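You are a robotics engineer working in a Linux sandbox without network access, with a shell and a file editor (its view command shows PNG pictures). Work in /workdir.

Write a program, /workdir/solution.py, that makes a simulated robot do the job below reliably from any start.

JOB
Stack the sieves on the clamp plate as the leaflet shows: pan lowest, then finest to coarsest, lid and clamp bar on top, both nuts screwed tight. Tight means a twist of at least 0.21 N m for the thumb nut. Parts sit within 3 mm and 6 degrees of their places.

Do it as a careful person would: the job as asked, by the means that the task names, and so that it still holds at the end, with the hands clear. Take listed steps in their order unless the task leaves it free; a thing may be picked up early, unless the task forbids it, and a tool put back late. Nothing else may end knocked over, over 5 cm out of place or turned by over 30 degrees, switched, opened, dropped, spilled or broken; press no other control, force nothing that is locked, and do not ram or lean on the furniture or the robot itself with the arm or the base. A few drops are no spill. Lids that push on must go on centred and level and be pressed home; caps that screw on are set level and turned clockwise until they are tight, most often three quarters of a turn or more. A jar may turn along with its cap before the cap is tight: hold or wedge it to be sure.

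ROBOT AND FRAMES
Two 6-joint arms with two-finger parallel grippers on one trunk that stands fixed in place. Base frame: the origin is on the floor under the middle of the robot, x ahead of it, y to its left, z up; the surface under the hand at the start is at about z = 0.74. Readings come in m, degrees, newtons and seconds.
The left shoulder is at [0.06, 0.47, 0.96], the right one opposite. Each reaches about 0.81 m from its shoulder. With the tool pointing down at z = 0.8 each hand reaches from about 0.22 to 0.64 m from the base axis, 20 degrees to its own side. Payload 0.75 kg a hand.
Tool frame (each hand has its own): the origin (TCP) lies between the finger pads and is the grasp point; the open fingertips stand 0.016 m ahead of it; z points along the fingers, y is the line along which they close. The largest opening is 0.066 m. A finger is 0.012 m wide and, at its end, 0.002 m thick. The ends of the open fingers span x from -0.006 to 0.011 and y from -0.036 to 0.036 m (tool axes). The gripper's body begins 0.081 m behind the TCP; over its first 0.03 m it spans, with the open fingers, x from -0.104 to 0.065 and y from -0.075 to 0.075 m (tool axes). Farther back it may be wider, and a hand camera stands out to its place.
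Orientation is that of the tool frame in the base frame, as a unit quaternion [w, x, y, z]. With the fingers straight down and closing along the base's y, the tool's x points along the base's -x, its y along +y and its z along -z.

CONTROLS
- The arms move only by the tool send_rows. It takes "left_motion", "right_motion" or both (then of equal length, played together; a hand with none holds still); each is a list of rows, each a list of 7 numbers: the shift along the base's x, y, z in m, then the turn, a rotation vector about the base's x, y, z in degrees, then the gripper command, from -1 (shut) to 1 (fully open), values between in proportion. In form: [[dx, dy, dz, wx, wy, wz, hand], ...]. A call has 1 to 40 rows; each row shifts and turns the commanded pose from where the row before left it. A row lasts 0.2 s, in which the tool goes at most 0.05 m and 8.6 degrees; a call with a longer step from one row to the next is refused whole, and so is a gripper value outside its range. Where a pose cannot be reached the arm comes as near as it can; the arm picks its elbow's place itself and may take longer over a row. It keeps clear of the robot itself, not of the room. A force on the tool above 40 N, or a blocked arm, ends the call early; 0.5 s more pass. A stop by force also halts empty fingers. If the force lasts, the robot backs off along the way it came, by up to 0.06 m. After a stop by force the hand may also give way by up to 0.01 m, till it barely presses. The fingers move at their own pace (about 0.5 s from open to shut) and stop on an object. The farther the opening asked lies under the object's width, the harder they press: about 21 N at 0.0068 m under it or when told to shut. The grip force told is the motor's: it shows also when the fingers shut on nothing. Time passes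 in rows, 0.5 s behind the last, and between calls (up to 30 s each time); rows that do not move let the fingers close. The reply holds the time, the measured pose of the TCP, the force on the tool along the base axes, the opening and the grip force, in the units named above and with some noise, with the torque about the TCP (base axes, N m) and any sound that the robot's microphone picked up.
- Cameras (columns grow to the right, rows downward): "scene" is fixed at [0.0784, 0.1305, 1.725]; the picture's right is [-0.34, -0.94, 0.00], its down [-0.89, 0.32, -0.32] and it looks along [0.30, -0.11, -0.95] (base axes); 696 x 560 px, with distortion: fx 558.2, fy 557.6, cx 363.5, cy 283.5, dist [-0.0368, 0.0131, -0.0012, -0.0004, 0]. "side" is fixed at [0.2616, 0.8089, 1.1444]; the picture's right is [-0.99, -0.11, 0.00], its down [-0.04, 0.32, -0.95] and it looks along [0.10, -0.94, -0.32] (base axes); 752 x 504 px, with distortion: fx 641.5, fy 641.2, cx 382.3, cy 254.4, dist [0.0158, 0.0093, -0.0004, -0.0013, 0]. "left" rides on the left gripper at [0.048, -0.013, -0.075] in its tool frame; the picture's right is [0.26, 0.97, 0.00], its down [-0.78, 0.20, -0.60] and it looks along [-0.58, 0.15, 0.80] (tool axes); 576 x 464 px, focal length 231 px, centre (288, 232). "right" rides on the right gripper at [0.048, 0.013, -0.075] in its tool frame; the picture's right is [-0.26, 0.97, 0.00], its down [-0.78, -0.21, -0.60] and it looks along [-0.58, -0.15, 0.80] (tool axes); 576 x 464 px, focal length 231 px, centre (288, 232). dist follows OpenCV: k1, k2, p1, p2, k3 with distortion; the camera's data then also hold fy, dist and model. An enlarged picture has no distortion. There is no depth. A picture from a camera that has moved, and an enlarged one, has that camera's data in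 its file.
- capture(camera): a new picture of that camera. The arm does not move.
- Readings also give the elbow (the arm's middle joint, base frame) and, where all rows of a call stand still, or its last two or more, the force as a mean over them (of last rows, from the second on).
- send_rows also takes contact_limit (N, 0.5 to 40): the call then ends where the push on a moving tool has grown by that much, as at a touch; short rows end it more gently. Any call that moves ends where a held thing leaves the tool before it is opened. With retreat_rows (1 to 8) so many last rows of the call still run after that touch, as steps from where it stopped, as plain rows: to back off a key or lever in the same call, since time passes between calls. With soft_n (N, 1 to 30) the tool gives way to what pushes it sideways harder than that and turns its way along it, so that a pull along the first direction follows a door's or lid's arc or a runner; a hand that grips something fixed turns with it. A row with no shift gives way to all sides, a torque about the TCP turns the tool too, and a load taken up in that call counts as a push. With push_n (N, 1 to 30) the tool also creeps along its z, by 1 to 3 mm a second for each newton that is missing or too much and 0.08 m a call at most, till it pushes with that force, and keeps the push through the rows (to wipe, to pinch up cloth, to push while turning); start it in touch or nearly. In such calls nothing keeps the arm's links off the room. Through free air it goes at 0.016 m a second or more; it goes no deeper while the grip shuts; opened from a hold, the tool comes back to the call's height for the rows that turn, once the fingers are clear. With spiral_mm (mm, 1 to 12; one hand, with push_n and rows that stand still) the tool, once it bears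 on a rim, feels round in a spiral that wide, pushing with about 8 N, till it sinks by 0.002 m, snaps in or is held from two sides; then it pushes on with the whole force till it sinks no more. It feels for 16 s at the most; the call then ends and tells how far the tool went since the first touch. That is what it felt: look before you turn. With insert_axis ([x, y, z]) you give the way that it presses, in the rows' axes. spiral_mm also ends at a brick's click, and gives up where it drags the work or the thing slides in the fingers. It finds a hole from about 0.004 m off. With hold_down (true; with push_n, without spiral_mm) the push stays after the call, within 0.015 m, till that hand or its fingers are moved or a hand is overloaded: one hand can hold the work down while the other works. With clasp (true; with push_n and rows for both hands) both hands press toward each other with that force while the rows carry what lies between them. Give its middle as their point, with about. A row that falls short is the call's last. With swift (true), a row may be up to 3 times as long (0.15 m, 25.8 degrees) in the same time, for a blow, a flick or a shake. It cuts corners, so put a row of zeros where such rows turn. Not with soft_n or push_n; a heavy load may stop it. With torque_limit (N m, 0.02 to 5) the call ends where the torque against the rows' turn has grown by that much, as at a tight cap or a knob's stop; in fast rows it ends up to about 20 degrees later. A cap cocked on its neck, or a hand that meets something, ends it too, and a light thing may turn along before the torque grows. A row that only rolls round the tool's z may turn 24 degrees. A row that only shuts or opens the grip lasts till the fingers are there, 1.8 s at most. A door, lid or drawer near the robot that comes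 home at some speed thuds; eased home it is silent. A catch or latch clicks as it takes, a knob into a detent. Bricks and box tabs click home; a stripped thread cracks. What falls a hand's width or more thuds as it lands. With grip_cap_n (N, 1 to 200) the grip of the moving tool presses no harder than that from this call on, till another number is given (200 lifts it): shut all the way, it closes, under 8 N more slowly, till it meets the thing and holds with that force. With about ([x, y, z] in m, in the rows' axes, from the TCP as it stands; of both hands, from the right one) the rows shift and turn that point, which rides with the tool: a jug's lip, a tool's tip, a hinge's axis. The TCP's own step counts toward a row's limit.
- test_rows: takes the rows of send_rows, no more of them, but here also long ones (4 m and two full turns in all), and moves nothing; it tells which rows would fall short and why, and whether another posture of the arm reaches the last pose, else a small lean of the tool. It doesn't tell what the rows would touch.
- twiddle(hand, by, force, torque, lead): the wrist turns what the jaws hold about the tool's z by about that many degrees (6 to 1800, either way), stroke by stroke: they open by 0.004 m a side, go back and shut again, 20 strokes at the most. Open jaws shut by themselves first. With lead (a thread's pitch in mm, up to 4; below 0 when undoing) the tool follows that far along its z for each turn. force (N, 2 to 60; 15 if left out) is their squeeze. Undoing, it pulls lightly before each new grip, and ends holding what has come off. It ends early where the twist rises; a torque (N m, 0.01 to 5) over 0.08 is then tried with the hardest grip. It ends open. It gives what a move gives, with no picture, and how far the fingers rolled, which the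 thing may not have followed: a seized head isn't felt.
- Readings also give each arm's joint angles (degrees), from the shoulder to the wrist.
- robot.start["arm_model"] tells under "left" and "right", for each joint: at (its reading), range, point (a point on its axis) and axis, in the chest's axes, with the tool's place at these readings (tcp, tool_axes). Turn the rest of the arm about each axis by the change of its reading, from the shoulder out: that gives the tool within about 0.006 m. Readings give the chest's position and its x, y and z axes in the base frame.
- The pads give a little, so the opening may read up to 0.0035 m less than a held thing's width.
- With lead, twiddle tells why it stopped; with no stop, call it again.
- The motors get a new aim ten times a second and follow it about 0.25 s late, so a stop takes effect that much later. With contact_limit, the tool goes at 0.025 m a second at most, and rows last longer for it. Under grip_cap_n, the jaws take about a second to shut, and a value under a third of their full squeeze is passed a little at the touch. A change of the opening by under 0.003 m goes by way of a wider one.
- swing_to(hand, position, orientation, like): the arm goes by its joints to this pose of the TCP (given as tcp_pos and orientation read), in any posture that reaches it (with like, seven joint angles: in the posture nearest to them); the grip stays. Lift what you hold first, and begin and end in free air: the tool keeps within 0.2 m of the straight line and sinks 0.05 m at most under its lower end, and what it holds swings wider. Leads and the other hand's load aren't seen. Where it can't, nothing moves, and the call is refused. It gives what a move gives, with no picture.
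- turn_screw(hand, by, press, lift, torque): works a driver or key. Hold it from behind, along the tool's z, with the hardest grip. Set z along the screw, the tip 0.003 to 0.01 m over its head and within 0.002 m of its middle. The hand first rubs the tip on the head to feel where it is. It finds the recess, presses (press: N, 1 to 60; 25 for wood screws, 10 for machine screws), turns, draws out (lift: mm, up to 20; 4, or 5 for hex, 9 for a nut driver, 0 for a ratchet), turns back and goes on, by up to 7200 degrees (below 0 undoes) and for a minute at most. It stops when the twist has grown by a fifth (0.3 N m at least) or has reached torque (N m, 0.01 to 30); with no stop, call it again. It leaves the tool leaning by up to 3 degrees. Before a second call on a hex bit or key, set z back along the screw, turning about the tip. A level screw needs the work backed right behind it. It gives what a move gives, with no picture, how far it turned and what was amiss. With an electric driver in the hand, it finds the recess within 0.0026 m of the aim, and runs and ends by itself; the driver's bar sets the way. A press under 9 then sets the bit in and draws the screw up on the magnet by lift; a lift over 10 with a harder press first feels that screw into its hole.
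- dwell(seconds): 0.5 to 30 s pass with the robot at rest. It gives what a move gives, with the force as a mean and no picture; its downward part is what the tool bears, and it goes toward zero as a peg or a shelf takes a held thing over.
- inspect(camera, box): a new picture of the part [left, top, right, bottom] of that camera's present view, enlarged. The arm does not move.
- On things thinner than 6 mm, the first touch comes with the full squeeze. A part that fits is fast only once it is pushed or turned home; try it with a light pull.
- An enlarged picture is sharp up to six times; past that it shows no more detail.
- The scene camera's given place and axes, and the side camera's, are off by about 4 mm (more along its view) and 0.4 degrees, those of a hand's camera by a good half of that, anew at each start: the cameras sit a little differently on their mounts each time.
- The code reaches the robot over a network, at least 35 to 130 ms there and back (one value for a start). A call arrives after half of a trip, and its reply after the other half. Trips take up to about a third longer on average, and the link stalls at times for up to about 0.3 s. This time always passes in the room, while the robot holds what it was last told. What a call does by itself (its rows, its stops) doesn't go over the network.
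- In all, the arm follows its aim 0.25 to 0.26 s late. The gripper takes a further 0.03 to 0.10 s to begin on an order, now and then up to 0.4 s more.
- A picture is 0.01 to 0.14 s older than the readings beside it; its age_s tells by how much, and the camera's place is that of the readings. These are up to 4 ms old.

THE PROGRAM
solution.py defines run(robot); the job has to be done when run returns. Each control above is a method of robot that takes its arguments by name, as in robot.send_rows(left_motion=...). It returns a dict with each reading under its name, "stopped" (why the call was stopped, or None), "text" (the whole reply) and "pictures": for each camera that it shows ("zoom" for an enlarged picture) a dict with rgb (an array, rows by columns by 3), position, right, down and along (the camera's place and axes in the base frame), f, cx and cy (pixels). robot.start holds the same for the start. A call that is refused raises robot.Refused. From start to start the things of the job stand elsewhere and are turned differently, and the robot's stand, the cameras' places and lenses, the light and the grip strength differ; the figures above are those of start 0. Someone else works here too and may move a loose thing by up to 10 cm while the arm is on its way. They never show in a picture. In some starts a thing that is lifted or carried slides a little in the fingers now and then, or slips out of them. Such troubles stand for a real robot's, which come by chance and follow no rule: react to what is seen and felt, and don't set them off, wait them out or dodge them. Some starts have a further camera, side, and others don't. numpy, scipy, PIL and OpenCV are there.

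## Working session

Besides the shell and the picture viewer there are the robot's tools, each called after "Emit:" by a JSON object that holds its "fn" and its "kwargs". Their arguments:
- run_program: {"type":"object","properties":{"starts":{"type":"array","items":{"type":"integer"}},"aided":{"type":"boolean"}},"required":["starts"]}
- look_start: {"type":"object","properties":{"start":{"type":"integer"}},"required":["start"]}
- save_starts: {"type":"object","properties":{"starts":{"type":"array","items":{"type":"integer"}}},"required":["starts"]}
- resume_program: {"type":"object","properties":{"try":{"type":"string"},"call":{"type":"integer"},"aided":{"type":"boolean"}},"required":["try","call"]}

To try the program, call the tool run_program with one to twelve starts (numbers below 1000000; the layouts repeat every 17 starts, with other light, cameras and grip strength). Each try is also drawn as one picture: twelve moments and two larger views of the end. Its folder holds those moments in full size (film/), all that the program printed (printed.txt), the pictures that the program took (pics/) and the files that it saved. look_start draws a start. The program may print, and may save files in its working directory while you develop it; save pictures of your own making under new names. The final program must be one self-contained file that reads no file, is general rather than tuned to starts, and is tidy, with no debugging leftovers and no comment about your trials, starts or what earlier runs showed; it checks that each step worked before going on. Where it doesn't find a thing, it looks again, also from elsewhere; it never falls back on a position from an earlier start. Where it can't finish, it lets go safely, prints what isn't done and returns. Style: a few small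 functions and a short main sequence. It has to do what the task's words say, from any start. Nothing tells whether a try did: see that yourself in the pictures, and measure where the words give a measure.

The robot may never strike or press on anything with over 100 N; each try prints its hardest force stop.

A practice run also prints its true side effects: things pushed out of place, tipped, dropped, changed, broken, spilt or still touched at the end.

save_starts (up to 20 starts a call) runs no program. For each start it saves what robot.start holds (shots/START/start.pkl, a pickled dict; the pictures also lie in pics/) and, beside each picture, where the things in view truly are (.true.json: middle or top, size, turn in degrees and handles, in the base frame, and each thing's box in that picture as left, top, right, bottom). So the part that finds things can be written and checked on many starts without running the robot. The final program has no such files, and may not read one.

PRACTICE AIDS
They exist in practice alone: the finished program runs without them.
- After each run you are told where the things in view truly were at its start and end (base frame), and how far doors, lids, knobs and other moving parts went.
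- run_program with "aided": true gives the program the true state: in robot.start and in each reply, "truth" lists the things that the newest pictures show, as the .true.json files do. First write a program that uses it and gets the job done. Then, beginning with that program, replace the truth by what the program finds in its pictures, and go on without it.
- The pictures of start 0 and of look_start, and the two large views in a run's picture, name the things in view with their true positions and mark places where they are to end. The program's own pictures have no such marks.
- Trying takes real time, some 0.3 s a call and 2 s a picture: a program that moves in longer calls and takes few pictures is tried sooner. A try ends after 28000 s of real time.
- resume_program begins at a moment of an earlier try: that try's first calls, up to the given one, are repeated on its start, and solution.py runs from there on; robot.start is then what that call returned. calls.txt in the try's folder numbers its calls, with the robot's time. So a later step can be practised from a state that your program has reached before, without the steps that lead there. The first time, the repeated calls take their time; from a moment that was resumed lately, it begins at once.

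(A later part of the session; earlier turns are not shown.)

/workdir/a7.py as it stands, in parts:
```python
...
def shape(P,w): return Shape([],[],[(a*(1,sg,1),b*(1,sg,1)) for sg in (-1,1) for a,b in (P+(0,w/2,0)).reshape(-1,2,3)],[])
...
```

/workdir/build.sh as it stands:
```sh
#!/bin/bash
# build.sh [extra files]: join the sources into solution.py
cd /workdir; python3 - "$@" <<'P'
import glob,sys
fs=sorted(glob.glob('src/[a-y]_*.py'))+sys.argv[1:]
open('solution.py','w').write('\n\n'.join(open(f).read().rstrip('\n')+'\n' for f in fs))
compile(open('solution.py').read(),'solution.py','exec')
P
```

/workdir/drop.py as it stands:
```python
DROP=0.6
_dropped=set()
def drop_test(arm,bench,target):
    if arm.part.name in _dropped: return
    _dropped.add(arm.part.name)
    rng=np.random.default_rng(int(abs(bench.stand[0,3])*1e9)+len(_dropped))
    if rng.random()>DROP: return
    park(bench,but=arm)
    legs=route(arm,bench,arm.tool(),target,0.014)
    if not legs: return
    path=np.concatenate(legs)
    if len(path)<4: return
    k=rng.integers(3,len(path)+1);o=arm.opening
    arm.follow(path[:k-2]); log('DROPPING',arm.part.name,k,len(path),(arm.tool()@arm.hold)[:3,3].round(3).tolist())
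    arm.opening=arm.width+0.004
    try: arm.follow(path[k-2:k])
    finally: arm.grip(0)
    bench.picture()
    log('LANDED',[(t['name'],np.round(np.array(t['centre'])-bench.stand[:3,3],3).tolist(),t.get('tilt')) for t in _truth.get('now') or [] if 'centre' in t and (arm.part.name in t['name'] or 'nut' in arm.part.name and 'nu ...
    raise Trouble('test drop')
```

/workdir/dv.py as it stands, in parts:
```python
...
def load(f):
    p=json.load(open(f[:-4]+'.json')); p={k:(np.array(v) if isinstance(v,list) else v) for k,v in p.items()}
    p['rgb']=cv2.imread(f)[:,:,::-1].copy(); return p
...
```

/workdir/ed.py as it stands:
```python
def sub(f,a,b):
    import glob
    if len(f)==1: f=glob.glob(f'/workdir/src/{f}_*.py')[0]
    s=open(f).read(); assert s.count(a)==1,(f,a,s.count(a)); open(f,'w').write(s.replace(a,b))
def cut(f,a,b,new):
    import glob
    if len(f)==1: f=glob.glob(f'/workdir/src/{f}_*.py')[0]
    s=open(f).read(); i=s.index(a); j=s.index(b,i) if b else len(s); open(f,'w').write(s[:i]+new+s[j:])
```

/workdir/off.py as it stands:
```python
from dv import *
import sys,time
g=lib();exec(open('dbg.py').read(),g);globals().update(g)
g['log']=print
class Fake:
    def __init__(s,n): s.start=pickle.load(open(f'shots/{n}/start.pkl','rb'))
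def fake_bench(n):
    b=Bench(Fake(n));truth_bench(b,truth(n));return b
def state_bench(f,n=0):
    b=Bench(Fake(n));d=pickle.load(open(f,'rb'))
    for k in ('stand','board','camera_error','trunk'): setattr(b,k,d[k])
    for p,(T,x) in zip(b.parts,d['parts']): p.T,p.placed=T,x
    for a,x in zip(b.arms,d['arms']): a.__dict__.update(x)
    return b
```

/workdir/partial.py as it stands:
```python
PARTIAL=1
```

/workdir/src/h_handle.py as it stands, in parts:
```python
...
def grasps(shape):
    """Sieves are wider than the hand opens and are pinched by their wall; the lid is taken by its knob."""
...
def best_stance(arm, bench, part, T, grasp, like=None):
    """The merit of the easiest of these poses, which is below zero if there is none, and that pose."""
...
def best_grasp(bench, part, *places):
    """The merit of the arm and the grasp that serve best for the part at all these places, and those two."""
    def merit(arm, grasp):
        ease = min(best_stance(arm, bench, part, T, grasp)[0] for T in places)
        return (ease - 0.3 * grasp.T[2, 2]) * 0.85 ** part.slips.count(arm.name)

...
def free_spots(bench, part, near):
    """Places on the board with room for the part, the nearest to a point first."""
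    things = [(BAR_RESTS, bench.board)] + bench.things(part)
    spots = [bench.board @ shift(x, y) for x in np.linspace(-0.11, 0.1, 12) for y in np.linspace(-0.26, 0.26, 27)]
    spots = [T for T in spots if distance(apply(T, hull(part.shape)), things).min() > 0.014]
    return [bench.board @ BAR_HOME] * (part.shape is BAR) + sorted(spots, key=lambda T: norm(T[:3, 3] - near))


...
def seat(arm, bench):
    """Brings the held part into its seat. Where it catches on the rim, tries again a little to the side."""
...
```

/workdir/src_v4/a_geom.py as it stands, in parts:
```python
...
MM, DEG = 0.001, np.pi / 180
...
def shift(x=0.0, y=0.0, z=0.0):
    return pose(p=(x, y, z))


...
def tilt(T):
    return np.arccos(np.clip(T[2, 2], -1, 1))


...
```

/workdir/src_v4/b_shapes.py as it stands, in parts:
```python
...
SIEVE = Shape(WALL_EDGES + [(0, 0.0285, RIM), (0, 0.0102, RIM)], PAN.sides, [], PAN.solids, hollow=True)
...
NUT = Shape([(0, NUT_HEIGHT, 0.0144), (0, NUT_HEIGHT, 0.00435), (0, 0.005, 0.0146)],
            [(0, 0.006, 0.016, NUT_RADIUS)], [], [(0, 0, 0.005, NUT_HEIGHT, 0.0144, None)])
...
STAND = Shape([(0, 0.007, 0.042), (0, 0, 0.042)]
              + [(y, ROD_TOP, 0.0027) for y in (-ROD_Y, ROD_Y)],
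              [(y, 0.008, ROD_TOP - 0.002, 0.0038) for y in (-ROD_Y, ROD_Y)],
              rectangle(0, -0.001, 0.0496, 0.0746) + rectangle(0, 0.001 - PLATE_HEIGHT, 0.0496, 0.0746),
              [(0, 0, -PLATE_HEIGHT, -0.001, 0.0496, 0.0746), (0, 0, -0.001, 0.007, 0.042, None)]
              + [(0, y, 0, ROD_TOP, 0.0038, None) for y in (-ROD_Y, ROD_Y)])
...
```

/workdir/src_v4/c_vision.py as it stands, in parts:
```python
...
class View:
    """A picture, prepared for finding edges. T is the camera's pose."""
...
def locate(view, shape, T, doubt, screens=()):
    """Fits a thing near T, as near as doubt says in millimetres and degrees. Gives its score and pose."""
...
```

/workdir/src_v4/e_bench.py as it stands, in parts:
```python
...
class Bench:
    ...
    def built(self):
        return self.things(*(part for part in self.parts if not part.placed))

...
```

View /tmp/m.png

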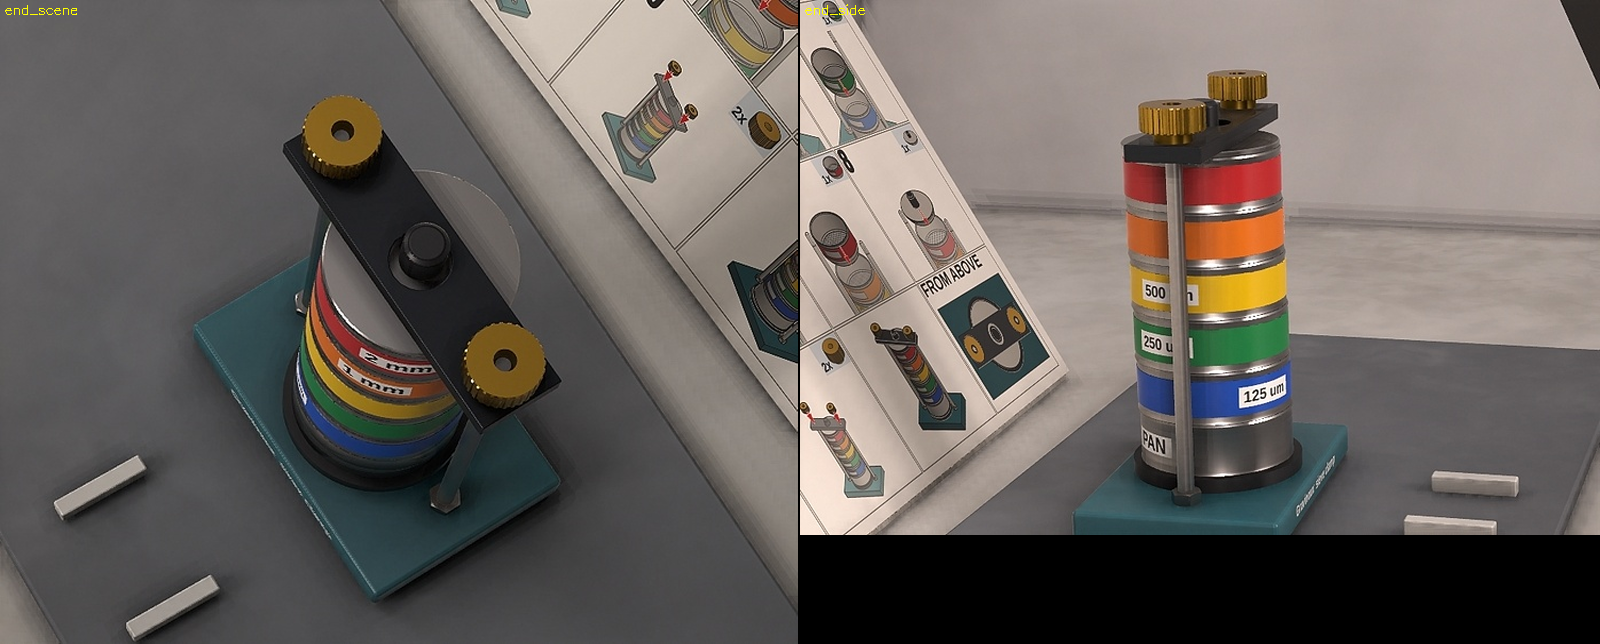

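```bash
cd /workdir; cat > d5.py <<'P'
from off import *
import dv,glob,sys
g['show']=lambda *a,**k:None
for run in sorted(sum([glob.glob(f'runs/{a}*') for a in sys.argv[1:]],[])):
    sts=sorted(glob.glob(run+'/state*.pkl'),key=lambda f:int(f.split('state')[1][:-4]))
    b=state_bench(sts[-1])
    if not b.parts[-1].placed: continue
    num=lambda f:int(f.split('/')[-1].split('_')[0])
    ks=sorted(num(f) for f in glob.glob(run+'/pics/*_scene.png'))
    out=[]
    for k in ks[-8:]:
      try: v=View(dv.load(f'{run}/pics/{k+1:03d}_zoom.png'))
      except: continue
      v.T[2,3]+=b.camera_error
      s0,S=locate(v,STAND,b.stand,((5,5,.1),(.4,.4,3)),b.built()[1:])
      p=b.parts[6]; 
      s,T=locate(v,p.shape,S@p.seat,((2,2,.05),.02),[(q.shape,S@q.seat@shift(z=-.0076*(q.shape is NUT))) for q in b.parts[7:]])
      out.append('(%.1f %.1f)'%tuple((inv(S)@T)[:2,3]/MM))
    print(run[-3:],' '.join(out),round(s,2))
P
python3 d5.py 043 042
```

```text
131 (0.4 -0.3) (0.5 -0.4) (1.3 -0.4) (1.3 -0.5) (0.3 -1.2) (1.5 -0.7) (0.7 -0.4) (1.9 -0.9) 0.83
132 (0.0 -0.1) (0.9 0.1) (-1.4 0.4) (-1.3 0.6) (-2.0 -0.3) (-2.1 0.6) (-2.0 0.7) (-2.0 0.7) 0.81
133 (0.0 0.9) (-0.0 0.0) (0.0 1.5) (0.6 1.4) (0.3 0.2) (0.4 1.1) (0.4 1.1) (0.4 1.2) 0.81
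134 (1.7 0.2) (1.7 0.1) (1.6 0.2) (0.9 0.1) (0.9 -1.0) (0.8 -0.4) (0.8 -0.5) (0.9 -0.5) 0.83
135 (0.6 0.8) (2.4 0.4) (-2.6 1.1) (-1.9 1.2) (-1.7 0.5) (-1.3 1.7) (-1.0 1.6) (-1.4 1.0) 0.64
136 (-1.3 1.4) (-0.0 0.0) (-2.0 1.4) (-1.1 1.4) (-0.5 0.7) (-1.7 1.8) (-1.6 1.8) (-1.6 1.7) 0.81
138 (1.1 1.3) (1.8 1.4) (0.2 1.0) (-0.3 1.2) (0.8 1.1) (0.9 1.3) (0.9 1.4) (0.9 1.3) 0.68
139 (1.7 -0.7) (0.6 0.1) (1.8 -0.6) (0.5 -1.1) (1.1 -1.9) (1.1 -0.8) (1.2 -0.7) (1.1 -0.8) 0.82
140 (-1.3 2.1) (-0.0 0.0) (-1.3 2.8) (-0.3 2.6) (1.9 1.0) (1.8 1.6) (1.9 1.9) (2.0 1.7) 0.76
141 (1.8 -2.4) (2.5 -1.8) (2.0 -1.5) (2.0 -1.6) (3.8 -2.4) (3.6 -1.7) (3.7 -1.8) (3.7 -1.7) 0.78
142 (0.3 -0.7) (2.9 -0.5) (2.9 -0.0) (3.3 -0.1) (2.7 -0.8) (2.9 -0.2) (3.1 -0.2) (3.0 -0.2) 0.78
137 (-0.9 0.7) (-0.0 0.7) (-1.0 0.8) (-0.2 0.4) (0.1 0.6) (0.4 0.8) (0.4 0.7) (0.2 0.8) 0.78
144 (0.2 0.4) (1.0 0.1) (0.8 0.2) (1.5 0.3) (1.6 -0.2) (1.9 0.2) (2.1 -0.0) (2.2 0.1) 0.63
145 (-0.9 1.5) (0.3 1.1) (0.2 1.5) (-0.1 1.6) (0.1 1.0) (0.6 1.5) (0.5 1.3) (0.4 1.2) 0.63
146 (0.0 0.0) (1.1 0.5) (0.5 0.9) (0.4 0.9) (-0.1 -0.7) (-0.7 0.6) (0.5 0.4) (-0.8 0.4) 0.86
147 (-2.6 1.4) (-4.2 1.4) (-4.6 0.7) (-2.2 0.6) (-0.5 0.3) (-0.3 0.6) (-0.5 0.5) (-0.5 0.7) 0.78
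148 (-1.0 -0.5) (1.8 -0.2) (1.7 -0.2) (1.6 -0.2) (1.7 -0.6) (1.4 -0.2) (1.5 -0.2) (1.4 -0.3) 0.79
149 (0.6 0.6) (2.7 1.4) (3.1 1.3) (3.0 1.4) (3.9 0.9) (3.9 1.5) (3.9 1.4) (3.8 1.4) 0.82
150 (0.7 0.2) (0.7 0.2) (1.8 0.8) (1.3 0.5) (0.9 -0.9) (1.1 0.3) (1.2 0.1) (1.3 0.2) 0.81
151 (-0.8 0.0) (-0.4 0.5) (-3.2 0.8) (-2.2 0.8) (-1.7 0.2) (-1.5 0.5) (-1.5 0.4) (-1.2 0.4) 0.8
152 (0.9 1.2) (1.7 0.5) (-0.5 0.9) (0.1 1.1) (0.5 0.5) (0.5 1.0) (0.5 0.9) (0.5 1.0) 0.74
153 (-1.4 0.6) (1.5 -0.6) (1.0 -0.7) (1.9 -0.8) (2.6 -1.6) (2.7 -1.1) (2.5 -0.9) (2.7 -1.0) 0.75
```

```bash
cd /workdir; cat > d6.py <<'P'
from off import *
b=state_bench('runs/043_start149/state274.pkl');part=b.parts[5];goal=b.stand@part.seat
for arm in b.arms:
    print(arm.name,[(round(180-tilt(gr.T)/DEG),round(best_stance(arm,b,part,part.T,gr)[0],2),round(best_stance(arm,b,part,goal,gr)[0],2)) for gr in grasps(SIEVE) if 180-tilt(gr.T)/DEG>34])
for spot in free_spots(b, part, b.trunk[:3, 3])[:36:6]:
    print(spot[:2,3],[(round(m,2),a.name,round(180-tilt(gr.T)/DEG)) for m,a,gr in (best_grasp(b, part, spot, T) for T in (part.T, goal))])
P
python3 d6.py | sed 's/np.float64//g'
```

```text
left [(35, (1.99), (-1.0)), (35, (1.99), (-1.0)), (40, (1.87), (-1.0)), (40, (1.87), (-1.0)), (45, (1.81), (-1.0)), (45, (1.8), (-1.0)), (50, (1.76), (-1.0)), (50, (1.76), (-1.0)), (55, (1.72), (1.19)), (55, (1.72), (1.31)), (60, (1.69), (1.42)), (60, (1.69), (1.7))]
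right [(35, (-1.0), (2.0)), (35, (-1.0), (1.95)), (40, (-1.0), (1.99)), (40, (-1.0), (1.94)), (45, (0.95), (1.93)), (45, (-1.0), (1.91)), (50, (1.07), (1.84)), (50, (-1.0), (1.79)), (55, (0.8), (1.75)), (55, (-1.0), (1.76)), (60, (-1.0), (1.72)), (60, (-1.0), (1.75))]
[0.4  0.03] [((2.21), 'left', 25), ((2.26), 'right', 25)]
[0.4  0.13] [((2.17), 'left', 25), ((2.17), 'right', 40)]
[0.4  0.17] [((2.13), 'left', 25), ((1.85), 'left', 60)]
[0.44 0.09] [((2.21), 'left', 25), ((2.22), 'right', 35)]
[0.46 0.05] [((2.25), 'left', 30), ((2.26), 'right', 30)]
[0.46 0.11] [((2.21), 'left', 25), ((1.91), 'right', 45)]
```

```bash
cd /workdir; python3 - <<'P'
from ed import *
sub('h','''        ease = min(best_stance(arm, bench, part, T, grasp)[0] for T in places)
        return (ease - 0.3 * grasp.T[2, 2]) * 0.85''','''        ease, upright = min(best_stance(arm, bench, part, T, grasp)[0] for T in places), -grasp.T[2, 2]
        shallow = part.shape.hollow and upright < 0.55
        return (ease + 0.3 * (upright - shallow)) * 0.85''')
P
./build.sh dbg.py partial.py drop.py
```

```text
(no output)
```

Emit:
{"fn": "run_program", "kwargs": {"starts": [143,154,155,156,157,158,159,161,162,165,166,167], "aided": true}}

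```text
start 143: the program ran to its end; ended at 1580 s after 648 calls; force stops 0; side effects: none; picture: runs/044_start143/film.png
truly, at the start (base frame, m): sieve pan middle [0.343, 0.21, 0.763], turned 134.0 degrees; finest sieve middle [0.504, -0.352, 0.756], turned -165.0 degrees; fine sieve middle [0.422, -0.135, 0.766], turned -90.0 degrees; medium sieve middle [0.437, 0.337, 0.762], turned 118.0 degrees; coarse sieve middle [0.614, -0.295, 0.766], turned 163.0 degrees; coarsest sieve middle [0.612, 0.217, 0.766], turned 176.0 degrees; sieve lid middle [0.557, 0.325, 0.762], turned -90.0 degrees; clamp bar middle [0.412, 0.005, 0.763], turned -90.0 degrees; thumb nut middle [0.412, -0.251, 0.758], turned 8.0 degrees; thumb nut middle [0.312, -0.142, 0.748], turned -64.0 degrees; sieve clamp plate middle [0.537, 0.005, 0.851], turned -90.0 degrees; sieve kit board middle [0.507, 0.005, 0.749], turned -90.0 degrees
truly, at the end (base frame, m): sieve pan middle [0.536, 0.005, 0.785], turned 89.0 degrees; finest sieve middle [0.536, 0.005, 0.811], turned -41.0 degrees; fine sieve middle [0.536, 0.005, 0.837], turned -9.0 degrees; medium sieve middle [0.536, 0.004, 0.863], turned -34.0 degrees; coarse sieve middle [0.536, 0.004, 0.889], turned -136.0 degrees; coarsest sieve middle [0.538, 0.007, 0.918], turned 143.0 degrees; sieve lid middle [0.557, 0.325, 0.762], turned -90.0 degrees; clamp bar middle [0.412, 0.005, 0.763], turned -90.0 degrees; thumb nut middle [0.412, -0.251, 0.758], turned 8.0 degrees; thumb nut middle [0.312, -0.142, 0.748], turned -64.0 degrees
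Setback: test drop
Setback: test drop
Setback: test drop
Setback: test drop
Setback: test drop
Setback: test drop
Setback: the coarsest sieve isn't where it was
Setback: the coarsest sieve isn't where it was
Setback: no hand can bring the coarsest sieve to its seat
Setback: no hand can bring the coarsest sieve to its seat
Setback: no hand can bring the coarsest sieve to its seat
Not done: putting on the coarsest sieve, putting on the lid, putting on the clamp bar, putting on the left nut, putting on the right nut, tightening the left nut, tightening the right nut

start 154: the program ran to its end; ended at 1177 s after 543 calls; force stops 0; side effects: none; picture: runs/044_start154/film.png
truly, at the start (base frame, m): sieve pan middle [0.413, 0.101, 0.766], turned -26.0 degrees; finest sieve middle [0.553, -0.327, 0.766], turned -142.0 degrees; fine sieve middle [0.391, -0.194, 0.766], turned 78.0 degrees; medium sieve middle [0.294, 0.087, 0.763], turned 73.0 degrees; coarse sieve middle [0.519, -0.209, 0.766], turned 57.0 degrees; coarsest sieve middle [0.542, 0.091, 0.766], turned 17.0 degrees; sieve lid middle [0.507, 0.247, 0.764], turned 17.0 degrees; clamp bar middle [0.362, -0.045, 0.763], turned -90.0 degrees; thumb nut middle [0.3, -0.22, 0.75], turned 153.0 degrees; thumb nut middle [0.406, -0.38, 0.748], turned 46.0 degrees; sieve clamp plate middle [0.487, -0.045, 0.851], turned -90.0 degrees; sieve kit board middle [0.457, -0.045, 0.749], turned -90.0 degrees; sieve leaflet middle [0.745, 0.034, 0.873], turned -82.0 degrees
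truly, at the end (base frame, m): sieve pan middle [0.487, -0.044, 0.785], turned 93.0 degrees; finest sieve middle [0.487, -0.044, 0.811], turned -53.0 degrees; fine sieve middle [0.487, -0.044, 0.837], turned 115.0 degrees; medium sieve middle [0.486, -0.044, 0.863], turned -14.0 degrees; coarse sieve middle [0.486, -0.044, 0.889], turned 83.0 degrees; coarsest sieve middle [0.485, -0.044, 0.915], turned -1.0 degrees; sieve lid middle [0.414, 0.085, 0.767], turned -81.0 degrees; clamp bar middle [0.36, -0.045, 0.763], turned -96.0 degrees; thumb nut middle [0.3, -0.22, 0.75], turned 153.0 degrees; thumb nut middle [0.406, -0.38, 0.748], turned 46.0 degrees
Setback: test drop
Setback: test drop
Setback: test drop
Setback: test drop
Setback: the coarse sieve isn't where it was
Setback: test drop
Setback: test drop
Setback: the lid isn't where it was
Setback: no hand can bring the lid to its seat
Setback: no hand can bring the lid to its seat
Setback: no hand can bring the lid to its seat
Setback: no hand can bring the lid to its seat
Not done: putting on the lid, putting on the clamp bar, putting on the left nut, putting on the right nut, tightening the left nut, tightening the right nut

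start 155: the program ran to its end; ended at 2254 s after 945 calls; force stops 0; side effects: sieve nut1 on the floor; picture: runs/044_start155/film.png
truly, at the start (base frame, m): sieve pan middle [0.372, 0.145, 0.766], turned -90.0 degrees; finest sieve middle [0.483, -0.328, 0.762], turned 179.0 degrees; fine sieve middle [0.372, -0.135, 0.766], turned -90.0 degrees; medium sieve middle [0.385, 0.293, 0.766], turned -14.0 degrees; coarse sieve middle [0.56, -0.14, 0.766], turned -111.0 degrees; coarsest sieve middle [0.487, 0.145, 0.766], turned -90.0 degrees; sieve lid middle [0.522, 0.305, 0.764], turned 144.0 degrees; clamp bar middle [0.362, 0.005, 0.763], turned -90.0 degrees; thumb nut middle [0.289, 0.085, 0.748], turned 63.0 degrees; thumb nut middle [0.277, -0.197, 0.748], turned -43.0 degrees; sieve clamp plate middle [0.487, 0.005, 0.851], turned -90.0 degrees; sieve kit board middle [0.457, 0.005, 0.749], turned -90.0 degrees
truly, at the end (base frame, m): sieve pan middle [0.487, 0.005, 0.785], turned 176.0 degrees; finest sieve middle [0.487, 0.006, 0.811], turned 61.0 degrees; fine sieve middle [0.488, 0.006, 0.837], turned -11.0 degrees; medium sieve middle [0.488, 0.006, 0.863], turned -121.0 degrees; coarse sieve middle [0.488, 0.006, 0.889], turned -75.0 degrees; coarsest sieve middle [0.489, 0.006, 0.915], turned -120.0 degrees; sieve lid middle [0.489, 0.006, 0.939], turned 144.0 degrees; clamp bar middle [0.486, 0.004, 0.938], turned -90.0 degrees; thumb nut middle [0.487, 0.059, 0.958], turned 67.0 degrees
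Setback: test drop
Setback: test drop
Setback: the finest sieve isn't where it was
Setback: the finest sieve isn't where it was
Setback: the finest sieve isn't where it was
Setback: test drop
Setback: test drop
Setback: test drop
Setback: test drop
Setback: test drop
Setback: test drop
Setback: the right nut isn't where it was
Setback: the right nut isn't where it was
Setback: the right nut isn't where it was
Setback: the right nut isn't where it was
Setback: the right nut isn't where it was
Not done: putting on the right nut, tightening the left nut, tightening the right nut

start 156: the program ran to its end; ended at 900 s after 447 calls; force stops 0; side effects: none; picture: runs/044_start156/film.png
truly, at the start (base frame, m): sieve pan middle [0.507, 0.222, 0.766], turned 80.0 degrees; finest sieve middle [0.514, -0.271, 0.766], turned -49.0 degrees; fine sieve middle [0.578, -0.146, 0.766], turned -76.0 degrees; medium sieve middle [0.395, 0.293, 0.766], turned -54.0 degrees; coarse sieve middle [0.369, -0.317, 0.764], turned -174.0 degrees; coarsest sieve middle [0.626, 0.146, 0.766], turned 25.0 degrees; sieve lid middle [0.623, 0.3, 0.764], turned 108.0 degrees; clamp bar middle [0.412, 0.005, 0.763], turned -90.0 degrees; thumb nut middle [0.35, -0.111, 0.75], turned 174.0 degrees; thumb nut middle [0.345, 0.002, 0.748], turned 96.0 degrees; sieve clamp plate middle [0.537, 0.005, 0.851], turned -90.0 degrees; sieve kit board middle [0.507, 0.005, 0.749], turned -90.0 degrees
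truly, at the end (base frame, m): sieve pan middle [0.537, 0.005, 0.785], turned -172.0 degrees; finest sieve middle [0.536, 0.006, 0.811], turned 49.0 degrees; fine sieve middle [0.537, 0.005, 0.837], turned -55.0 degrees; medium sieve middle [0.537, 0.005, 0.863], turned 176.0 degrees; coarse sieve middle [0.537, 0.005, 0.889], turned 31.0 degrees; coarsest sieve middle [0.538, 0.005, 0.915], turned 18.0 degrees; sieve lid middle [0.54, 0.009, 0.942], turned 95.0 degrees; clamp bar middle [0.412, 0.005, 0.763], turned -90.0 degrees; thumb nut middle [0.35, -0.111, 0.75], turned 174.0 degrees; thumb nut middle [0.345, 0.002, 0.748], turned 96.0 degrees
Setback: test drop
Setback: the coarse sieve isn't where it was
Setback: test drop
Setback: test drop
Setback: the lid isn't where it was
Setback: no hand can bring the lid to its seat
Setback: no hand can bring the lid to its seat
Setback: no hand can bring the lid to its seat
Setback: no hand can bring the lid to its seat
Not done: putting on the lid, putting on the clamp bar, putting on the left nut, putting on the right nut, tightening the left nut, tightening the right nut

start 157: the program ran to its end; ended at 1521 s after 854 calls; force stops 0; side effects: none; picture: runs/044_start157/film.png
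truly, at the start (base frame, m): sieve pan middle [0.422, 0.145, 0.766], turned -90.0 degrees; finest sieve middle [0.537, -0.245, 0.766], turned -90.0 degrees; fine sieve middle [0.354, -0.271, 0.765], turned 36.0 degrees; medium sieve middle [0.335, 0.269, 0.762], turned -151.0 degrees; coarse sieve middle [0.621, -0.14, 0.766], turned -105.0 degrees; coarsest sieve middle [0.557, 0.184, 0.766], turned -175.0 degrees; sieve lid middle [0.596, 0.312, 0.764], turned 97.0 degrees; clamp bar middle [0.412, 0.005, 0.763], turned -90.0 degrees; thumb nut middle [0.494, -0.334, 0.748], turned 12.0 degrees; thumb nut middle [0.332, -0.112, 0.748], turned -178.0 degrees; sieve clamp plate middle [0.537, 0.005, 0.851], turned -90.0 degrees; sieve kit board middle [0.507, 0.005, 0.749], turned -90.0 degrees
truly, at the end (base frame, m): sieve pan middle [0.536, 0.005, 0.785], turned -160.0 degrees; finest sieve middle [0.536, 0.005, 0.811], turned -3.0 degrees; fine sieve middle [0.536, 0.005, 0.837], turned -21.0 degrees; medium sieve middle [0.536, 0.005, 0.863], turned -112.0 degrees; coarse sieve middle [0.536, 0.005, 0.889], turned -80.0 degrees; coarsest sieve middle [0.536, 0.006, 0.915], turned 143.0 degrees; sieve lid middle [0.536, 0.006, 0.939], turned 41.0 degrees; clamp bar middle [0.537, 0.005, 0.938], turned -90.0 degrees; thumb nut middle [0.537, -0.049, 0.95], turned -144.0 degrees; thumb nut middle [0.536, 0.059, 0.957], turned 26.0 degrees
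Setback: test drop
Setback: stopped in row 8 (left hand): the held thing left the tool; the commanded pose is now the measured one
Setback: test drop
Setback: stopped in row 8 (left hand): the held thing left the tool; the commanded pose is now the measured one
Setback: the clamp bar doesn't sit properly
Setback: the clamp bar doesn't sit properly
Setback: test drop
Setback: stopped in row 16 (right hand): the held thing left the tool; the commanded pose is now the measured one
Setback: the right nut doesn't sit properly
Setback: no hand can bring the right nut to its seat
Setback: no hand can bring the right nut to its seat

start 158: the program ran to its end; ended at 1134 s after 559 calls; force stops 0; side effects: none; picture: runs/044_start158/film.png
truly, at the start (base frame, m): sieve pan middle [0.372, 0.095, 0.766], turned -90.0 degrees; finest sieve middle [0.396, -0.35, 0.766], turned -174.0 degrees; fine sieve middle [0.356, -0.227, 0.766], turned 42.0 degrees; medium sieve middle [0.355, 0.237, 0.766], turned 117.0 degrees; coarse sieve middle [0.487, -0.185, 0.766], turned -90.0 degrees; coarsest sieve middle [0.495, 0.1, 0.766], turned -108.0 degrees; sieve lid middle [0.581, 0.235, 0.764], turned 104.0 degrees; clamp bar middle [0.362, -0.045, 0.763], turned -90.0 degrees; thumb nut middle [0.3, -0.043, 0.75], turned -24.0 degrees; thumb nut middle [0.562, -0.297, 0.758], turned 114.0 degrees; sieve clamp plate middle [0.487, -0.045, 0.851], turned -90.0 degrees; sieve kit board middle [0.457, -0.045, 0.749], turned -90.0 degrees; sieve leaflet middle [0.733, -0.145, 0.873], turned -93.0 degrees
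truly, at the end (base frame, m): finest sieve middle [0.486, -0.044, 0.811], turned 33.0 degrees; fine sieve middle [0.486, -0.043, 0.837], turned -145.0 degrees; medium sieve middle [0.486, -0.044, 0.863], turned 18.0 degrees; coarse sieve middle [0.487, -0.044, 0.889], turned -70.0 degrees; coarsest sieve middle [0.486, -0.044, 0.915], turned -92.0 degrees; sieve lid middle [0.486, -0.044, 0.939], turned 50.0 degrees; clamp bar middle [0.39, -0.034, 0.761], turned -90.0 degrees; thumb nut middle [0.3, -0.043, 0.75], turned -24.0 degrees; thumb nut middle [0.562, -0.297, 0.758], turned 114.0 degrees
Setback: the pan isn't in the fingers as it should be
Setback: the pan isn't in the fingers as it should be
Setback: test drop
Setback: test drop
Setback: test drop
Setback: stopped in row 8 (left hand): the held thing left the tool; the commanded pose is now the measured one
Setback: test drop
Setback: no hand can bring the clamp bar to its seat
Setback: no hand can bring the clamp bar to its seat
Setback: no hand can bring the clamp bar to its seat
Setback: no hand can bring the clamp bar to its seat
Setback: no hand can bring the clamp bar to its seat
Not done: putting on the clamp bar, putting on the left nut, putting on the right nut, tightening the left nut, tightening the right nut

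start 159: the program ran to its end; ended at 964 s after 469 calls; force stops 0; side effects: sieve lid on the floor; picture: runs/044_start159/film.png
truly, at the start (base frame, m): sieve pan middle [0.377, 0.098, 0.766], turned 137.0 degrees; finest sieve middle [0.572, -0.386, 0.761], turned -127.0 degrees; fine sieve middle [0.393, -0.233, 0.766], turned 42.0 degrees; medium sieve middle [0.365, 0.28, 0.763], turned 163.0 degrees; coarse sieve middle [0.526, -0.231, 0.766], turned 92.0 degrees; coarsest sieve middle [0.552, 0.126, 0.766], turned -73.0 degrees; sieve lid middle [0.499, 0.239, 0.764], turned -178.0 degrees; clamp bar middle [0.412, -0.045, 0.763], turned -90.0 degrees; thumb nut middle [0.431, -0.324, 0.758], turned 31.0 degrees; thumb nut middle [0.365, -0.35, 0.758], turned 22.0 degrees; sieve kit board middle [0.507, -0.045, 0.749], turned -90.0 degrees; sieve clamp plate middle [0.537, -0.045, 0.851], turned -90.0 degrees
truly, at the end (base frame, m): sieve pan middle [0.537, -0.045, 0.785], turned 119.0 degrees; finest sieve middle [0.537, -0.045, 0.811], turned -27.0 degrees; fine sieve middle [0.537, -0.045, 0.837], turned -61.0 degrees; medium sieve middle [0.537, -0.044, 0.863], turned 39.0 degrees; coarse sieve middle [0.536, -0.044, 0.889], turned 130.0 degrees; coarsest sieve middle [0.536, -0.043, 0.915], turned -39.0 degrees; sieve lid middle [0.272, -0.035, 0.014], turned -80.0 degrees; clamp bar middle [0.411, -0.045, 0.763], turned -90.0 degrees; thumb nut middle [0.431, -0.324, 0.758], turned 31.0 degrees; thumb nut middle [0.365, -0.35, 0.758], turned 22.0 degrees
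Setback: test drop
Setback: the medium sieve isn't where it was
Setback: test drop
Setback: test drop
Setback: test drop
Setback: the lid isn't where it was
Setback: no hand can bring the lid to its seat
Setback: no hand can bring the lid to its seat
Setback: no hand can bring the lid to its seat
Setback: no hand can bring the lid to its seat
Not done: putting on the lid, putting on the clamp bar, putting on the left nut, putting on the right nut, tightening the left nut, tightening the right nut

start 161: the program ran to its end; ended at 828 s after 438 calls; force stops 0; side effects: none; picture: runs/044_start161/film.png
truly, at the start (base frame, m): sieve pan middle [0.375, 0.146, 0.766], turned 142.0 degrees; finest sieve middle [0.555, -0.334, 0.762], turned -147.0 degrees; fine sieve middle [0.346, -0.269, 0.763], turned -7.0 degrees; medium sieve middle [0.417, 0.269, 0.766], turned 83.0 degrees; coarse sieve middle [0.367, -0.157, 0.766], turned -26.0 degrees; coarsest sieve middle [0.558, 0.199, 0.766], turned -179.0 degrees; sieve lid middle [0.542, 0.31, 0.764], turned -124.0 degrees; clamp bar middle [0.412, 0.005, 0.763], turned -90.0 degrees; thumb nut middle [0.608, -0.245, 0.758], turned -111.0 degrees; thumb nut middle [0.539, -0.134, 0.758], turned 135.0 degrees; sieve clamp plate middle [0.537, 0.005, 0.851], turned -90.0 degrees; sieve kit board middle [0.507, 0.005, 0.749], turned -90.0 degrees; sieve leaflet middle [0.776, -0.052, 0.873], turned -89.0 degrees
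truly, at the end (base frame, m): sieve pan middle [0.537, 0.005, 0.785], turned 82.0 degrees; finest sieve middle [0.537, 0.006, 0.811], turned -36.0 degrees; fine sieve middle [0.536, 0.006, 0.837], turned -8.0 degrees; medium sieve middle [0.536, 0.006, 0.863], turned -64.0 degrees; coarse sieve middle [0.535, 0.007, 0.889], turned 84.0 degrees; coarsest sieve middle [0.535, 0.007, 0.915], turned 131.0 degrees; sieve lid middle [0.536, 0.007, 0.939], turned 118.0 degrees; clamp bar middle [0.449, 0.009, 0.759], turned -90.0 degrees; thumb nut middle [0.608, -0.245, 0.758], turned -111.0 degrees; thumb nut middle [0.539, -0.134, 0.758], turned 135.0 degrees
Setback: test drop
Setback: test drop
Setback: test drop
Setback: no hand can bring the clamp bar to its seat
Setback: no hand can bring the clamp bar to its seat
Setback: no hand can bring the clamp bar to its seat
Setback: no hand can bring the clamp bar to its seat
Setback: no hand can bring the clamp bar to its seat
Not done: putting on the clamp bar, putting on the left nut, putting on the right nut, tightening the left nut, tightening the right nut

start 162: the program ran to its end; ended at 1120 s after 539 calls; force stops 0; side effects: none; picture: runs/044_start162/film.png
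truly, at the start (base frame, m): sieve pan middle [0.403, 0.1, 0.766], turned -18.0 degrees; finest sieve middle [0.496, -0.386, 0.761], turned -43.0 degrees; fine sieve middle [0.366, -0.345, 0.766], turned -16.0 degrees; medium sieve middle [0.333, 0.225, 0.766], turned -18.0 degrees; coarse sieve middle [0.451, -0.221, 0.766], turned -114.0 degrees; coarsest sieve middle [0.522, 0.112, 0.766], turned 142.0 degrees; sieve lid middle [0.516, 0.234, 0.764], turned 73.0 degrees; clamp bar middle [0.362, -0.045, 0.763], turned -90.0 degrees; thumb nut middle [0.303, -0.075, 0.753], turned 114.0 degrees; thumb nut middle [0.572, -0.268, 0.758], turned 91.0 degrees; sieve clamp plate middle [0.487, -0.045, 0.851], turned -90.0 degrees; sieve kit board middle [0.457, -0.045, 0.749], turned -90.0 degrees
truly, at the end (base frame, m): sieve pan middle [0.486, -0.045, 0.785], turned 102.0 degrees; finest sieve middle [0.486, -0.044, 0.811], turned -39.0 degrees; fine sieve middle [0.486, -0.044, 0.837], turned -171.0 degrees; medium sieve middle [0.487, -0.045, 0.863], turned -105.0 degrees; coarse sieve middle [0.487, -0.045, 0.889], turned -97.0 degrees; coarsest sieve middle [0.487, -0.046, 0.915], turned 118.0 degrees; sieve lid middle [0.431, 0.065, 0.767], turned -128.0 degrees; clamp bar middle [0.361, -0.045, 0.763], turned -88.0 degrees; thumb nut middle [0.303, -0.075, 0.753], turned 114.0 degrees; thumb nut middle [0.572, -0.268, 0.758], turned 91.0 degrees
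Setback: test drop
Setback: test drop
Setback: test drop
Setback: the coarsest sieve isn't where it was
Setback: test drop
Setback: test drop
Setback: the lid isn't where it was
Setback: no hand can bring the lid to its seat
Setback: no hand can bring the lid to its seat
Setback: no hand can bring the lid to its seat
Setback: no hand can bring the lid to its seat
Not done: putting on the lid, putting on the clamp bar, putting on the left nut, putting on the right nut, tightening the left nut, tightening the right nut

start 165: the program ran to its end; ended at 1261 s after 396 calls; force stops 0; side effects: none; picture: runs/044_start165/film.png
truly, at the start (base frame, m): sieve pan middle [0.343, -0.004, 0.763], turned 141.0 degrees; finest sieve middle [0.543, -0.423, 0.766], turned 101.0 degrees; fine sieve middle [0.343, -0.373, 0.763], turned -14.0 degrees; medium sieve middle [0.409, 0.134, 0.766], turned -100.0 degrees; coarse sieve middle [0.632, -0.289, 0.766], turned -174.0 degrees; coarsest sieve middle [0.584, 0.042, 0.766], turned 106.0 degrees; sieve lid middle [0.581, 0.146, 0.764], turned 171.0 degrees; clamp bar middle [0.412, -0.145, 0.763], turned -90.0 degrees; thumb nut middle [0.325, -0.208, 0.748], turned -76.0 degrees; thumb nut middle [0.457, -0.481, 0.748], turned 164.0 degrees; sieve clamp plate middle [0.537, -0.145, 0.851], turned -90.0 degrees; sieve kit board middle [0.507, -0.145, 0.749], turned -90.0 degrees
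truly, at the end (base frame, m): sieve pan middle [0.537, -0.145, 0.785], turned -6.0 degrees; finest sieve middle [0.538, -0.145, 0.811], turned -141.0 degrees; fine sieve middle [0.538, -0.147, 0.84], turned 95.0 degrees; medium sieve middle [0.409, 0.134, 0.766], turned -100.0 degrees; coarse sieve middle [0.632, -0.289, 0.766], turned -174.0 degrees; coarsest sieve middle [0.584, 0.042, 0.766], turned 106.0 degrees; sieve lid middle [0.581, 0.146, 0.764], turned 171.0 degrees; clamp bar middle [0.412, -0.145, 0.763], turned -90.0 degrees; thumb nut middle [0.325, -0.208, 0.748], turned -76.0 degrees; thumb nut middle [0.457, -0.481, 0.748], turned 164.0 degrees
Setback: test drop
Setback: test drop
Setback: test drop
Setback: the fine sieve isn't where it was
Setback: this is the pan, not the fine sieve
Setback: the fine sieve isn't where it was
Setback: the fine sieve isn't where it was
Setback: the fine sieve isn't where it was
Not done: putting on the fine sieve, putting on the medium sieve, putting on the coarse sieve, putting on the coarsest sieve, putting on the lid, putting on the clamp bar, putting on the left nut, putting on the right nut, tightening the left nut, tightening the right nut

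start 166: the program ran to its end; ended at 828 s after 416 calls; force stops 2, the hardest at 41 N; side effects: none; picture: runs/044_start166/film.png
truly, at the start (base frame, m): sieve pan middle [0.369, 0.027, 0.766], turned -90.0 degrees; finest sieve middle [0.629, -0.246, 0.766], turned -91.0 degrees; fine sieve middle [0.476, -0.411, 0.765], turned 89.0 degrees; medium sieve middle [0.375, 0.149, 0.766], turned -124.0 degrees; coarse sieve middle [0.368, -0.425, 0.763], turned -158.0 degrees; coarsest sieve middle [0.548, 0.057, 0.766], turned -99.0 degrees; sieve lid middle [0.52, 0.236, 0.76], turned -103.0 degrees; clamp bar middle [0.412, -0.095, 0.763], turned -90.0 degrees; thumb nut middle [0.571, -0.416, 0.751], turned -172.0 degrees; thumb nut middle [0.344, -0.272, 0.748], turned -22.0 degrees; sieve kit board middle [0.507, -0.095, 0.749], turned -90.0 degrees; sieve clamp plate middle [0.537, -0.095, 0.851], turned -90.0 degrees
truly, at the end (base frame, m): sieve pan middle [0.536, -0.095, 0.785], turned 131.0 degrees; finest sieve middle [0.536, -0.095, 0.811], turned -120.0 degrees; fine sieve middle [0.537, -0.095, 0.837], turned 162.0 degrees; medium sieve middle [0.537, -0.095, 0.863], turned 167.0 degrees; coarse sieve middle [0.537, -0.095, 0.889], turned 178.0 degrees; coarsest sieve middle [0.322, -0.032, 0.756], turned -49.0 degrees; sieve lid middle [0.52, 0.236, 0.76], turned -103.0 degrees; clamp bar middle [0.409, -0.095, 0.763], turned -94.0 degrees; thumb nut middle [0.571, -0.416, 0.751], turned -172.0 degrees; thumb nut middle [0.344, -0.272, 0.748], turned -22.0 degrees
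Setback: test drop
Setback: test drop
Setback: something is in the right hand's way
Setback: this is the pan, not the coarsest sieve
Setback: stopped in row 3 (right hand): the force on the tool passed its limit at 40 N (the readings are from after the stop); the commanded pose is now the measured one
Setback: something is in the right hand's way
Setback: stopped in row 3 (right hand): the force on the tool passed its limit at 41 N (the readings are from after the stop); the commanded pose is now the measured one
Not done: putting on the coarsest sieve, putting on the lid, putting on the clamp bar, putting on the left nut, putting on the right nut, tightening the left nut, tightening the right nut

start 167: the program ran to its end; ended at 333 s after 191 calls; force stops 0; side effects: none; picture: runs/044_start167/film.png
truly, at the start (base frame, m): sieve pan middle [0.461, -0.152, 0.766], turned -61.0 degrees; finest sieve middle [0.621, -0.229, 0.766], turned -10.0 degrees; fine sieve middle [0.449, -0.361, 0.756], turned -130.0 degrees; medium sieve middle [0.453, 0.259, 0.766], turned -176.0 degrees; coarse sieve middle [0.336, -0.129, 0.762], turned 113.0 degrees; coarsest sieve middle [0.437, 0.151, 0.766], turned 169.0 degrees; sieve lid middle [0.555, 0.255, 0.764], turned -94.0 degrees; clamp bar middle [0.412, 0.005, 0.763], turned -90.0 degrees; thumb nut middle [0.598, -0.122, 0.758], turned 140.0 degrees; thumb nut middle [0.537, -0.337, 0.748], turned -97.0 degrees; sieve kit board middle [0.507, 0.005, 0.749], turned -90.0 degrees; sieve clamp plate middle [0.537, 0.005, 0.851], turned -90.0 degrees
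truly, at the end (base frame, m): sieve pan middle [0.572, -0.06, 0.777], turned -165.0 degrees; finest sieve middle [0.621, -0.229, 0.766], turned -10.0 degrees; fine sieve middle [0.449, -0.361, 0.756], turned -130.0 degrees; medium sieve middle [0.453, 0.259, 0.766], turned -176.0 degrees; coarse sieve middle [0.336, -0.129, 0.762], turned 113.0 degrees; coarsest sieve middle [0.437, 0.151, 0.766], turned 169.0 degrees; sieve lid middle [0.555, 0.255, 0.764], turned -94.0 degrees; clamp bar middle [0.412, 0.005, 0.763], turned -90.0 degrees; thumb nut middle [0.598, -0.122, 0.758], turned 140.0 degrees; thumb nut middle [0.537, -0.337, 0.748], turned -97.0 degrees
Setback: the right arm fell short
Setback: the pan is stuck
Setback: the pan isn't where it was
Setback: no hand can bring the pan to its seat
Setback: no hand can bring the pan to its seat
Setback: no hand can bring the pan to its seat
Not done: putting on the pan, putting on the finest sieve, putting on the fine sieve, putting on the medium sieve, putting on the coarse sieve, putting on the coarsest sieve, putting on the lid, putting on the clamp bar, putting on the left nut, putting on the right nut, tightening the left nut, tightening the right nut
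```

```bash
cd /workdir; for d in runs/044*; do echo "-- ${d: -3}"; grep "LANDED\|TROUBLE" $d/log.txt | grep -v "test drop" | cut -d' ' -f3- | cut -c1-110 | sed 's/attempt>put_on>place//'; done
```

```text
-- 143
[('sieve pan', [-0.106, 0.071, 0.011], 25)]
[('finest sieve', [-0.083, -0.012, 0.01], 23)]
[('fine sieve', [-0.11, -0.151, -0.002], 0)]
[('medium sieve', [-0.082, 0.194, -0.002], 0)]
[('coarse sieve', [0.025, -0.302, -0.002], 0)]
[('coarsest sieve', [0.009, -0.008, 0.15], 31)]
the coarsest sieve isn't where it was >fetch>pick>look_at
the coarsest sieve isn't where it was >fetch>pick>look_at
no hand can bring the coarsest sieve to its seat >fetch
no hand can bring the coarsest sieve to its seat >fetch
no hand can bring the coarsest sieve to its seat >fetch
-- 154
[('sieve pan', [-0.096, 0.107, -0.002], 0)]
[('finest sieve', [-0.064, -0.062, 0.011], 25)]
[('fine sieve', [-0.079, -0.076, 0.007], 17)]
[('coarse sieve', [0.023, -0.165, -0.002], 0)]
the coarse sieve isn't where it was >fetch>pick>look_at
[('coarsest sieve', [-0.092, -0.01, 0.01], 23)]
[('sieve lid', [-0.071, 0.128, -0.001], 147)]
the lid isn't where it was >fetch>pick>look_at
no hand can bring the lid to its seat >fetch
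no hand can bring the lid to its seat >fetch
no hand can bring the lid to its seat >fetch
no hand can bring the lid to its seat >fetch
-- 155
[('sieve pan', [-0.111, 0.141, -0.002], 0)]
[('finest sieve', [-0.063, -0.007, 0.019], 60)]
the finest sieve isn't where it was >fetch>pick>look_at
the finest sieve isn't where it was >fetch>pick>look_at
the finest sieve isn't where it was >fetch>pick>look_at
[('fine sieve', [-0.116, -0.131, -0.002], 0)]
[('medium sieve', [-0.163, 0.29, -0.002], 0)]
[('coarse sieve', [-0.084, -0.143, -0.002], 0)]
[('clamp bar', [-0.125, 0.003, -0.005], 0)]
[('thumb nut', [-0.15, 0.067, -0.01], 0), ('thumb nut', [-0.209, -0.2, -0.02], 0)]
[('thumb nut', [0.001, 0.056, 0.19], 0), ('thumb nut', [-0.438, -0.368, -0.754], 90)]
the right nut isn't where it was >fetch>pick>look_at
the right nut isn't where it was >fetch>pick>look_at
the right nut isn't where it was >fetch>pick>look_at
the right nut isn't where it was >fetch>pick>look_at
the right nut isn't where it was >fetch>pick>look_at
-- 156
[('medium sieve', [-0.108, 0.187, -0.002], 0)]
the coarse sieve isn't where it was >fetch>pick>look_at
[('coarse sieve', [-0.1, -0.219, -0.002], 0)]
[('sieve lid', [0.005, 0.008, 0.174], 20)]
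the lid isn't where it was >fetch>pick>look_at
no hand can bring the lid to its seat >fetch
no hand can bring the lid to its seat >fetch
no hand can bring the lid to its seat >fetch
no hand can bring the lid to its seat >fetch
-- 157
[('fine sieve', [-0.1, -0.12, -0.002], 0)]
stopped in row 8 (left hand): the held thing left the tool; the commanded pose is now the measured one attempt
[('medium sieve', [-0.086, 0.018, 0.016], 1)]
stopped in row 8 (left hand): the held thing left the tool; the commanded pose is now the measured one attempt
the clamp bar doesn't sit properly 
the clamp bar doesn't sit properly 
[('thumb nut', [-0.046, -0.342, -0.02], 0), ('thumb nut', [-0.111, -0.006, -0.01], 0)]
stopped in row 16 (right hand): the held thing left the tool; the commanded pose is now the measured one attem
the right nut doesn't sit properly 
no hand can bring the right nut to its seat >fetch
no hand can bring the right nut to its seat >fetch
-- 158
the pan isn't in the fingers as it should be >fetch>pick>check_hold
the pan isn't in the fingers as it should be >fetch>pick>check_hold
[('finest sieve', [-0.118, -0.292, -0.002], 0)]
[('fine sieve', [-0.155, -0.183, -0.002], 0)]
[('coarse sieve', [-0.056, -0.143, -0.002], 0)]
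stopped in row 8 (left hand): the held thing left the tool; the commanded pose is now the measured one attempt
[('clamp bar', [-0.1, 0.008, -0.007], 23)]
no hand can bring the clamp bar to its seat >fetch
no hand can bring the clamp bar to its seat >fetch
no hand can bring the clamp bar to its seat >fetch
no hand can bring the clamp bar to its seat >fetch
no hand can bring the clamp bar to its seat >fetch
-- 159
[('finest sieve', [-0.091, -0.03, 0.009], 20)]
the medium sieve isn't where it was >fetch>pick>look_at
[('medium sieve', [-0.133, 0.409, -0.012], 0)]
[('coarsest sieve', [-0.028, 0.167, -0.002], 0)]
[('sieve lid', [-0.269, 0.008, -0.754], 0)]
the lid isn't where it was >fetch>pick>look_at
no hand can bring the lid to its seat >fetch
no hand can bring the lid to its seat >fetch
no hand can bring the lid to its seat >fetch
no hand can bring the lid to its seat >fetch
-- 161
[('medium sieve', [-0.104, 0.193, -0.002], 0)]
[('coarsest sieve', [-0.055, 0.199, -0.002], 0)]
[('clamp bar', [-0.09, 0.011, -0.009], 16)]
no hand can bring the clamp bar to its seat >fetch
no hand can bring the clamp bar to its seat >fetch
no hand can bring the clamp bar to its seat >fetch
no hand can bring the clamp bar to its seat >fetch
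no hand can bring the clamp bar to its seat >fetch
-- 162
[('sieve pan', [-0.082, 0.144, -0.002], 0)]
[('finest sieve', [-0.06, -0.224, 0.017], 44)]
[('fine sieve', [-0.117, -0.303, -0.002], 0)]
the coarsest sieve isn't where it was >fetch>pick>look_at
[('coarsest sieve', [-0.046, 0.166, -0.002], 0)]
[('sieve lid', [-0.053, 0.114, -0.001], 147)]
the lid isn't where it was >fetch>pick>look_at
no hand can bring the lid to its seat >fetch
no hand can bring the lid to its seat >fetch
no hand can bring the lid to its seat >fetch
no hand can bring the lid to its seat >fetch
-- 165
[('sieve pan', [-0.066, 0.007, 0.017], 12)]
[('finest sieve', [-0.108, -0.148, -0.002], 0)]
[('fine sieve', [0.008, -0.0, 0.072], 12)]
the fine sieve isn't where it was >fetch>pick>look_at
this is the pan, not the fine sieve >fetch>pick>check_band
the fine sieve isn't where it was >fetch>pick>look_at
the fine sieve isn't where it was >fetch>pick>look_at
the fine sieve isn't where it was >fetch>pick>look_at
-- 166
[('coarse sieve', [-0.073, -0.067, 0.011], 25)]
[('coarsest sieve', [-0.227, 0.068, -0.012], 180)]
something is in the right hand's way >fetch>pick>settle>trim
this is the pan, not the coarsest sieve >fetch>pick>check_band
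stopped in row 3 (right hand): the force on the tool passed its limit at 40 N (the readings are from after the
something is in the right hand's way >fetch>pick>settle>trim
stopped in row 3 (right hand): the force on the tool passed its limit at 41 N (the readings are from after the
-- 167
the right arm fell short >seat>travel>go>follow>halt
the pan is stuck attempt>clear_hands>lift
the pan isn't where it was >fetch>pick>look_at
no hand can bring the pan to its seat >fetch
no hand can bring the pan to its seat >fetch
no hand can bring the pan to its seat >fetch
```

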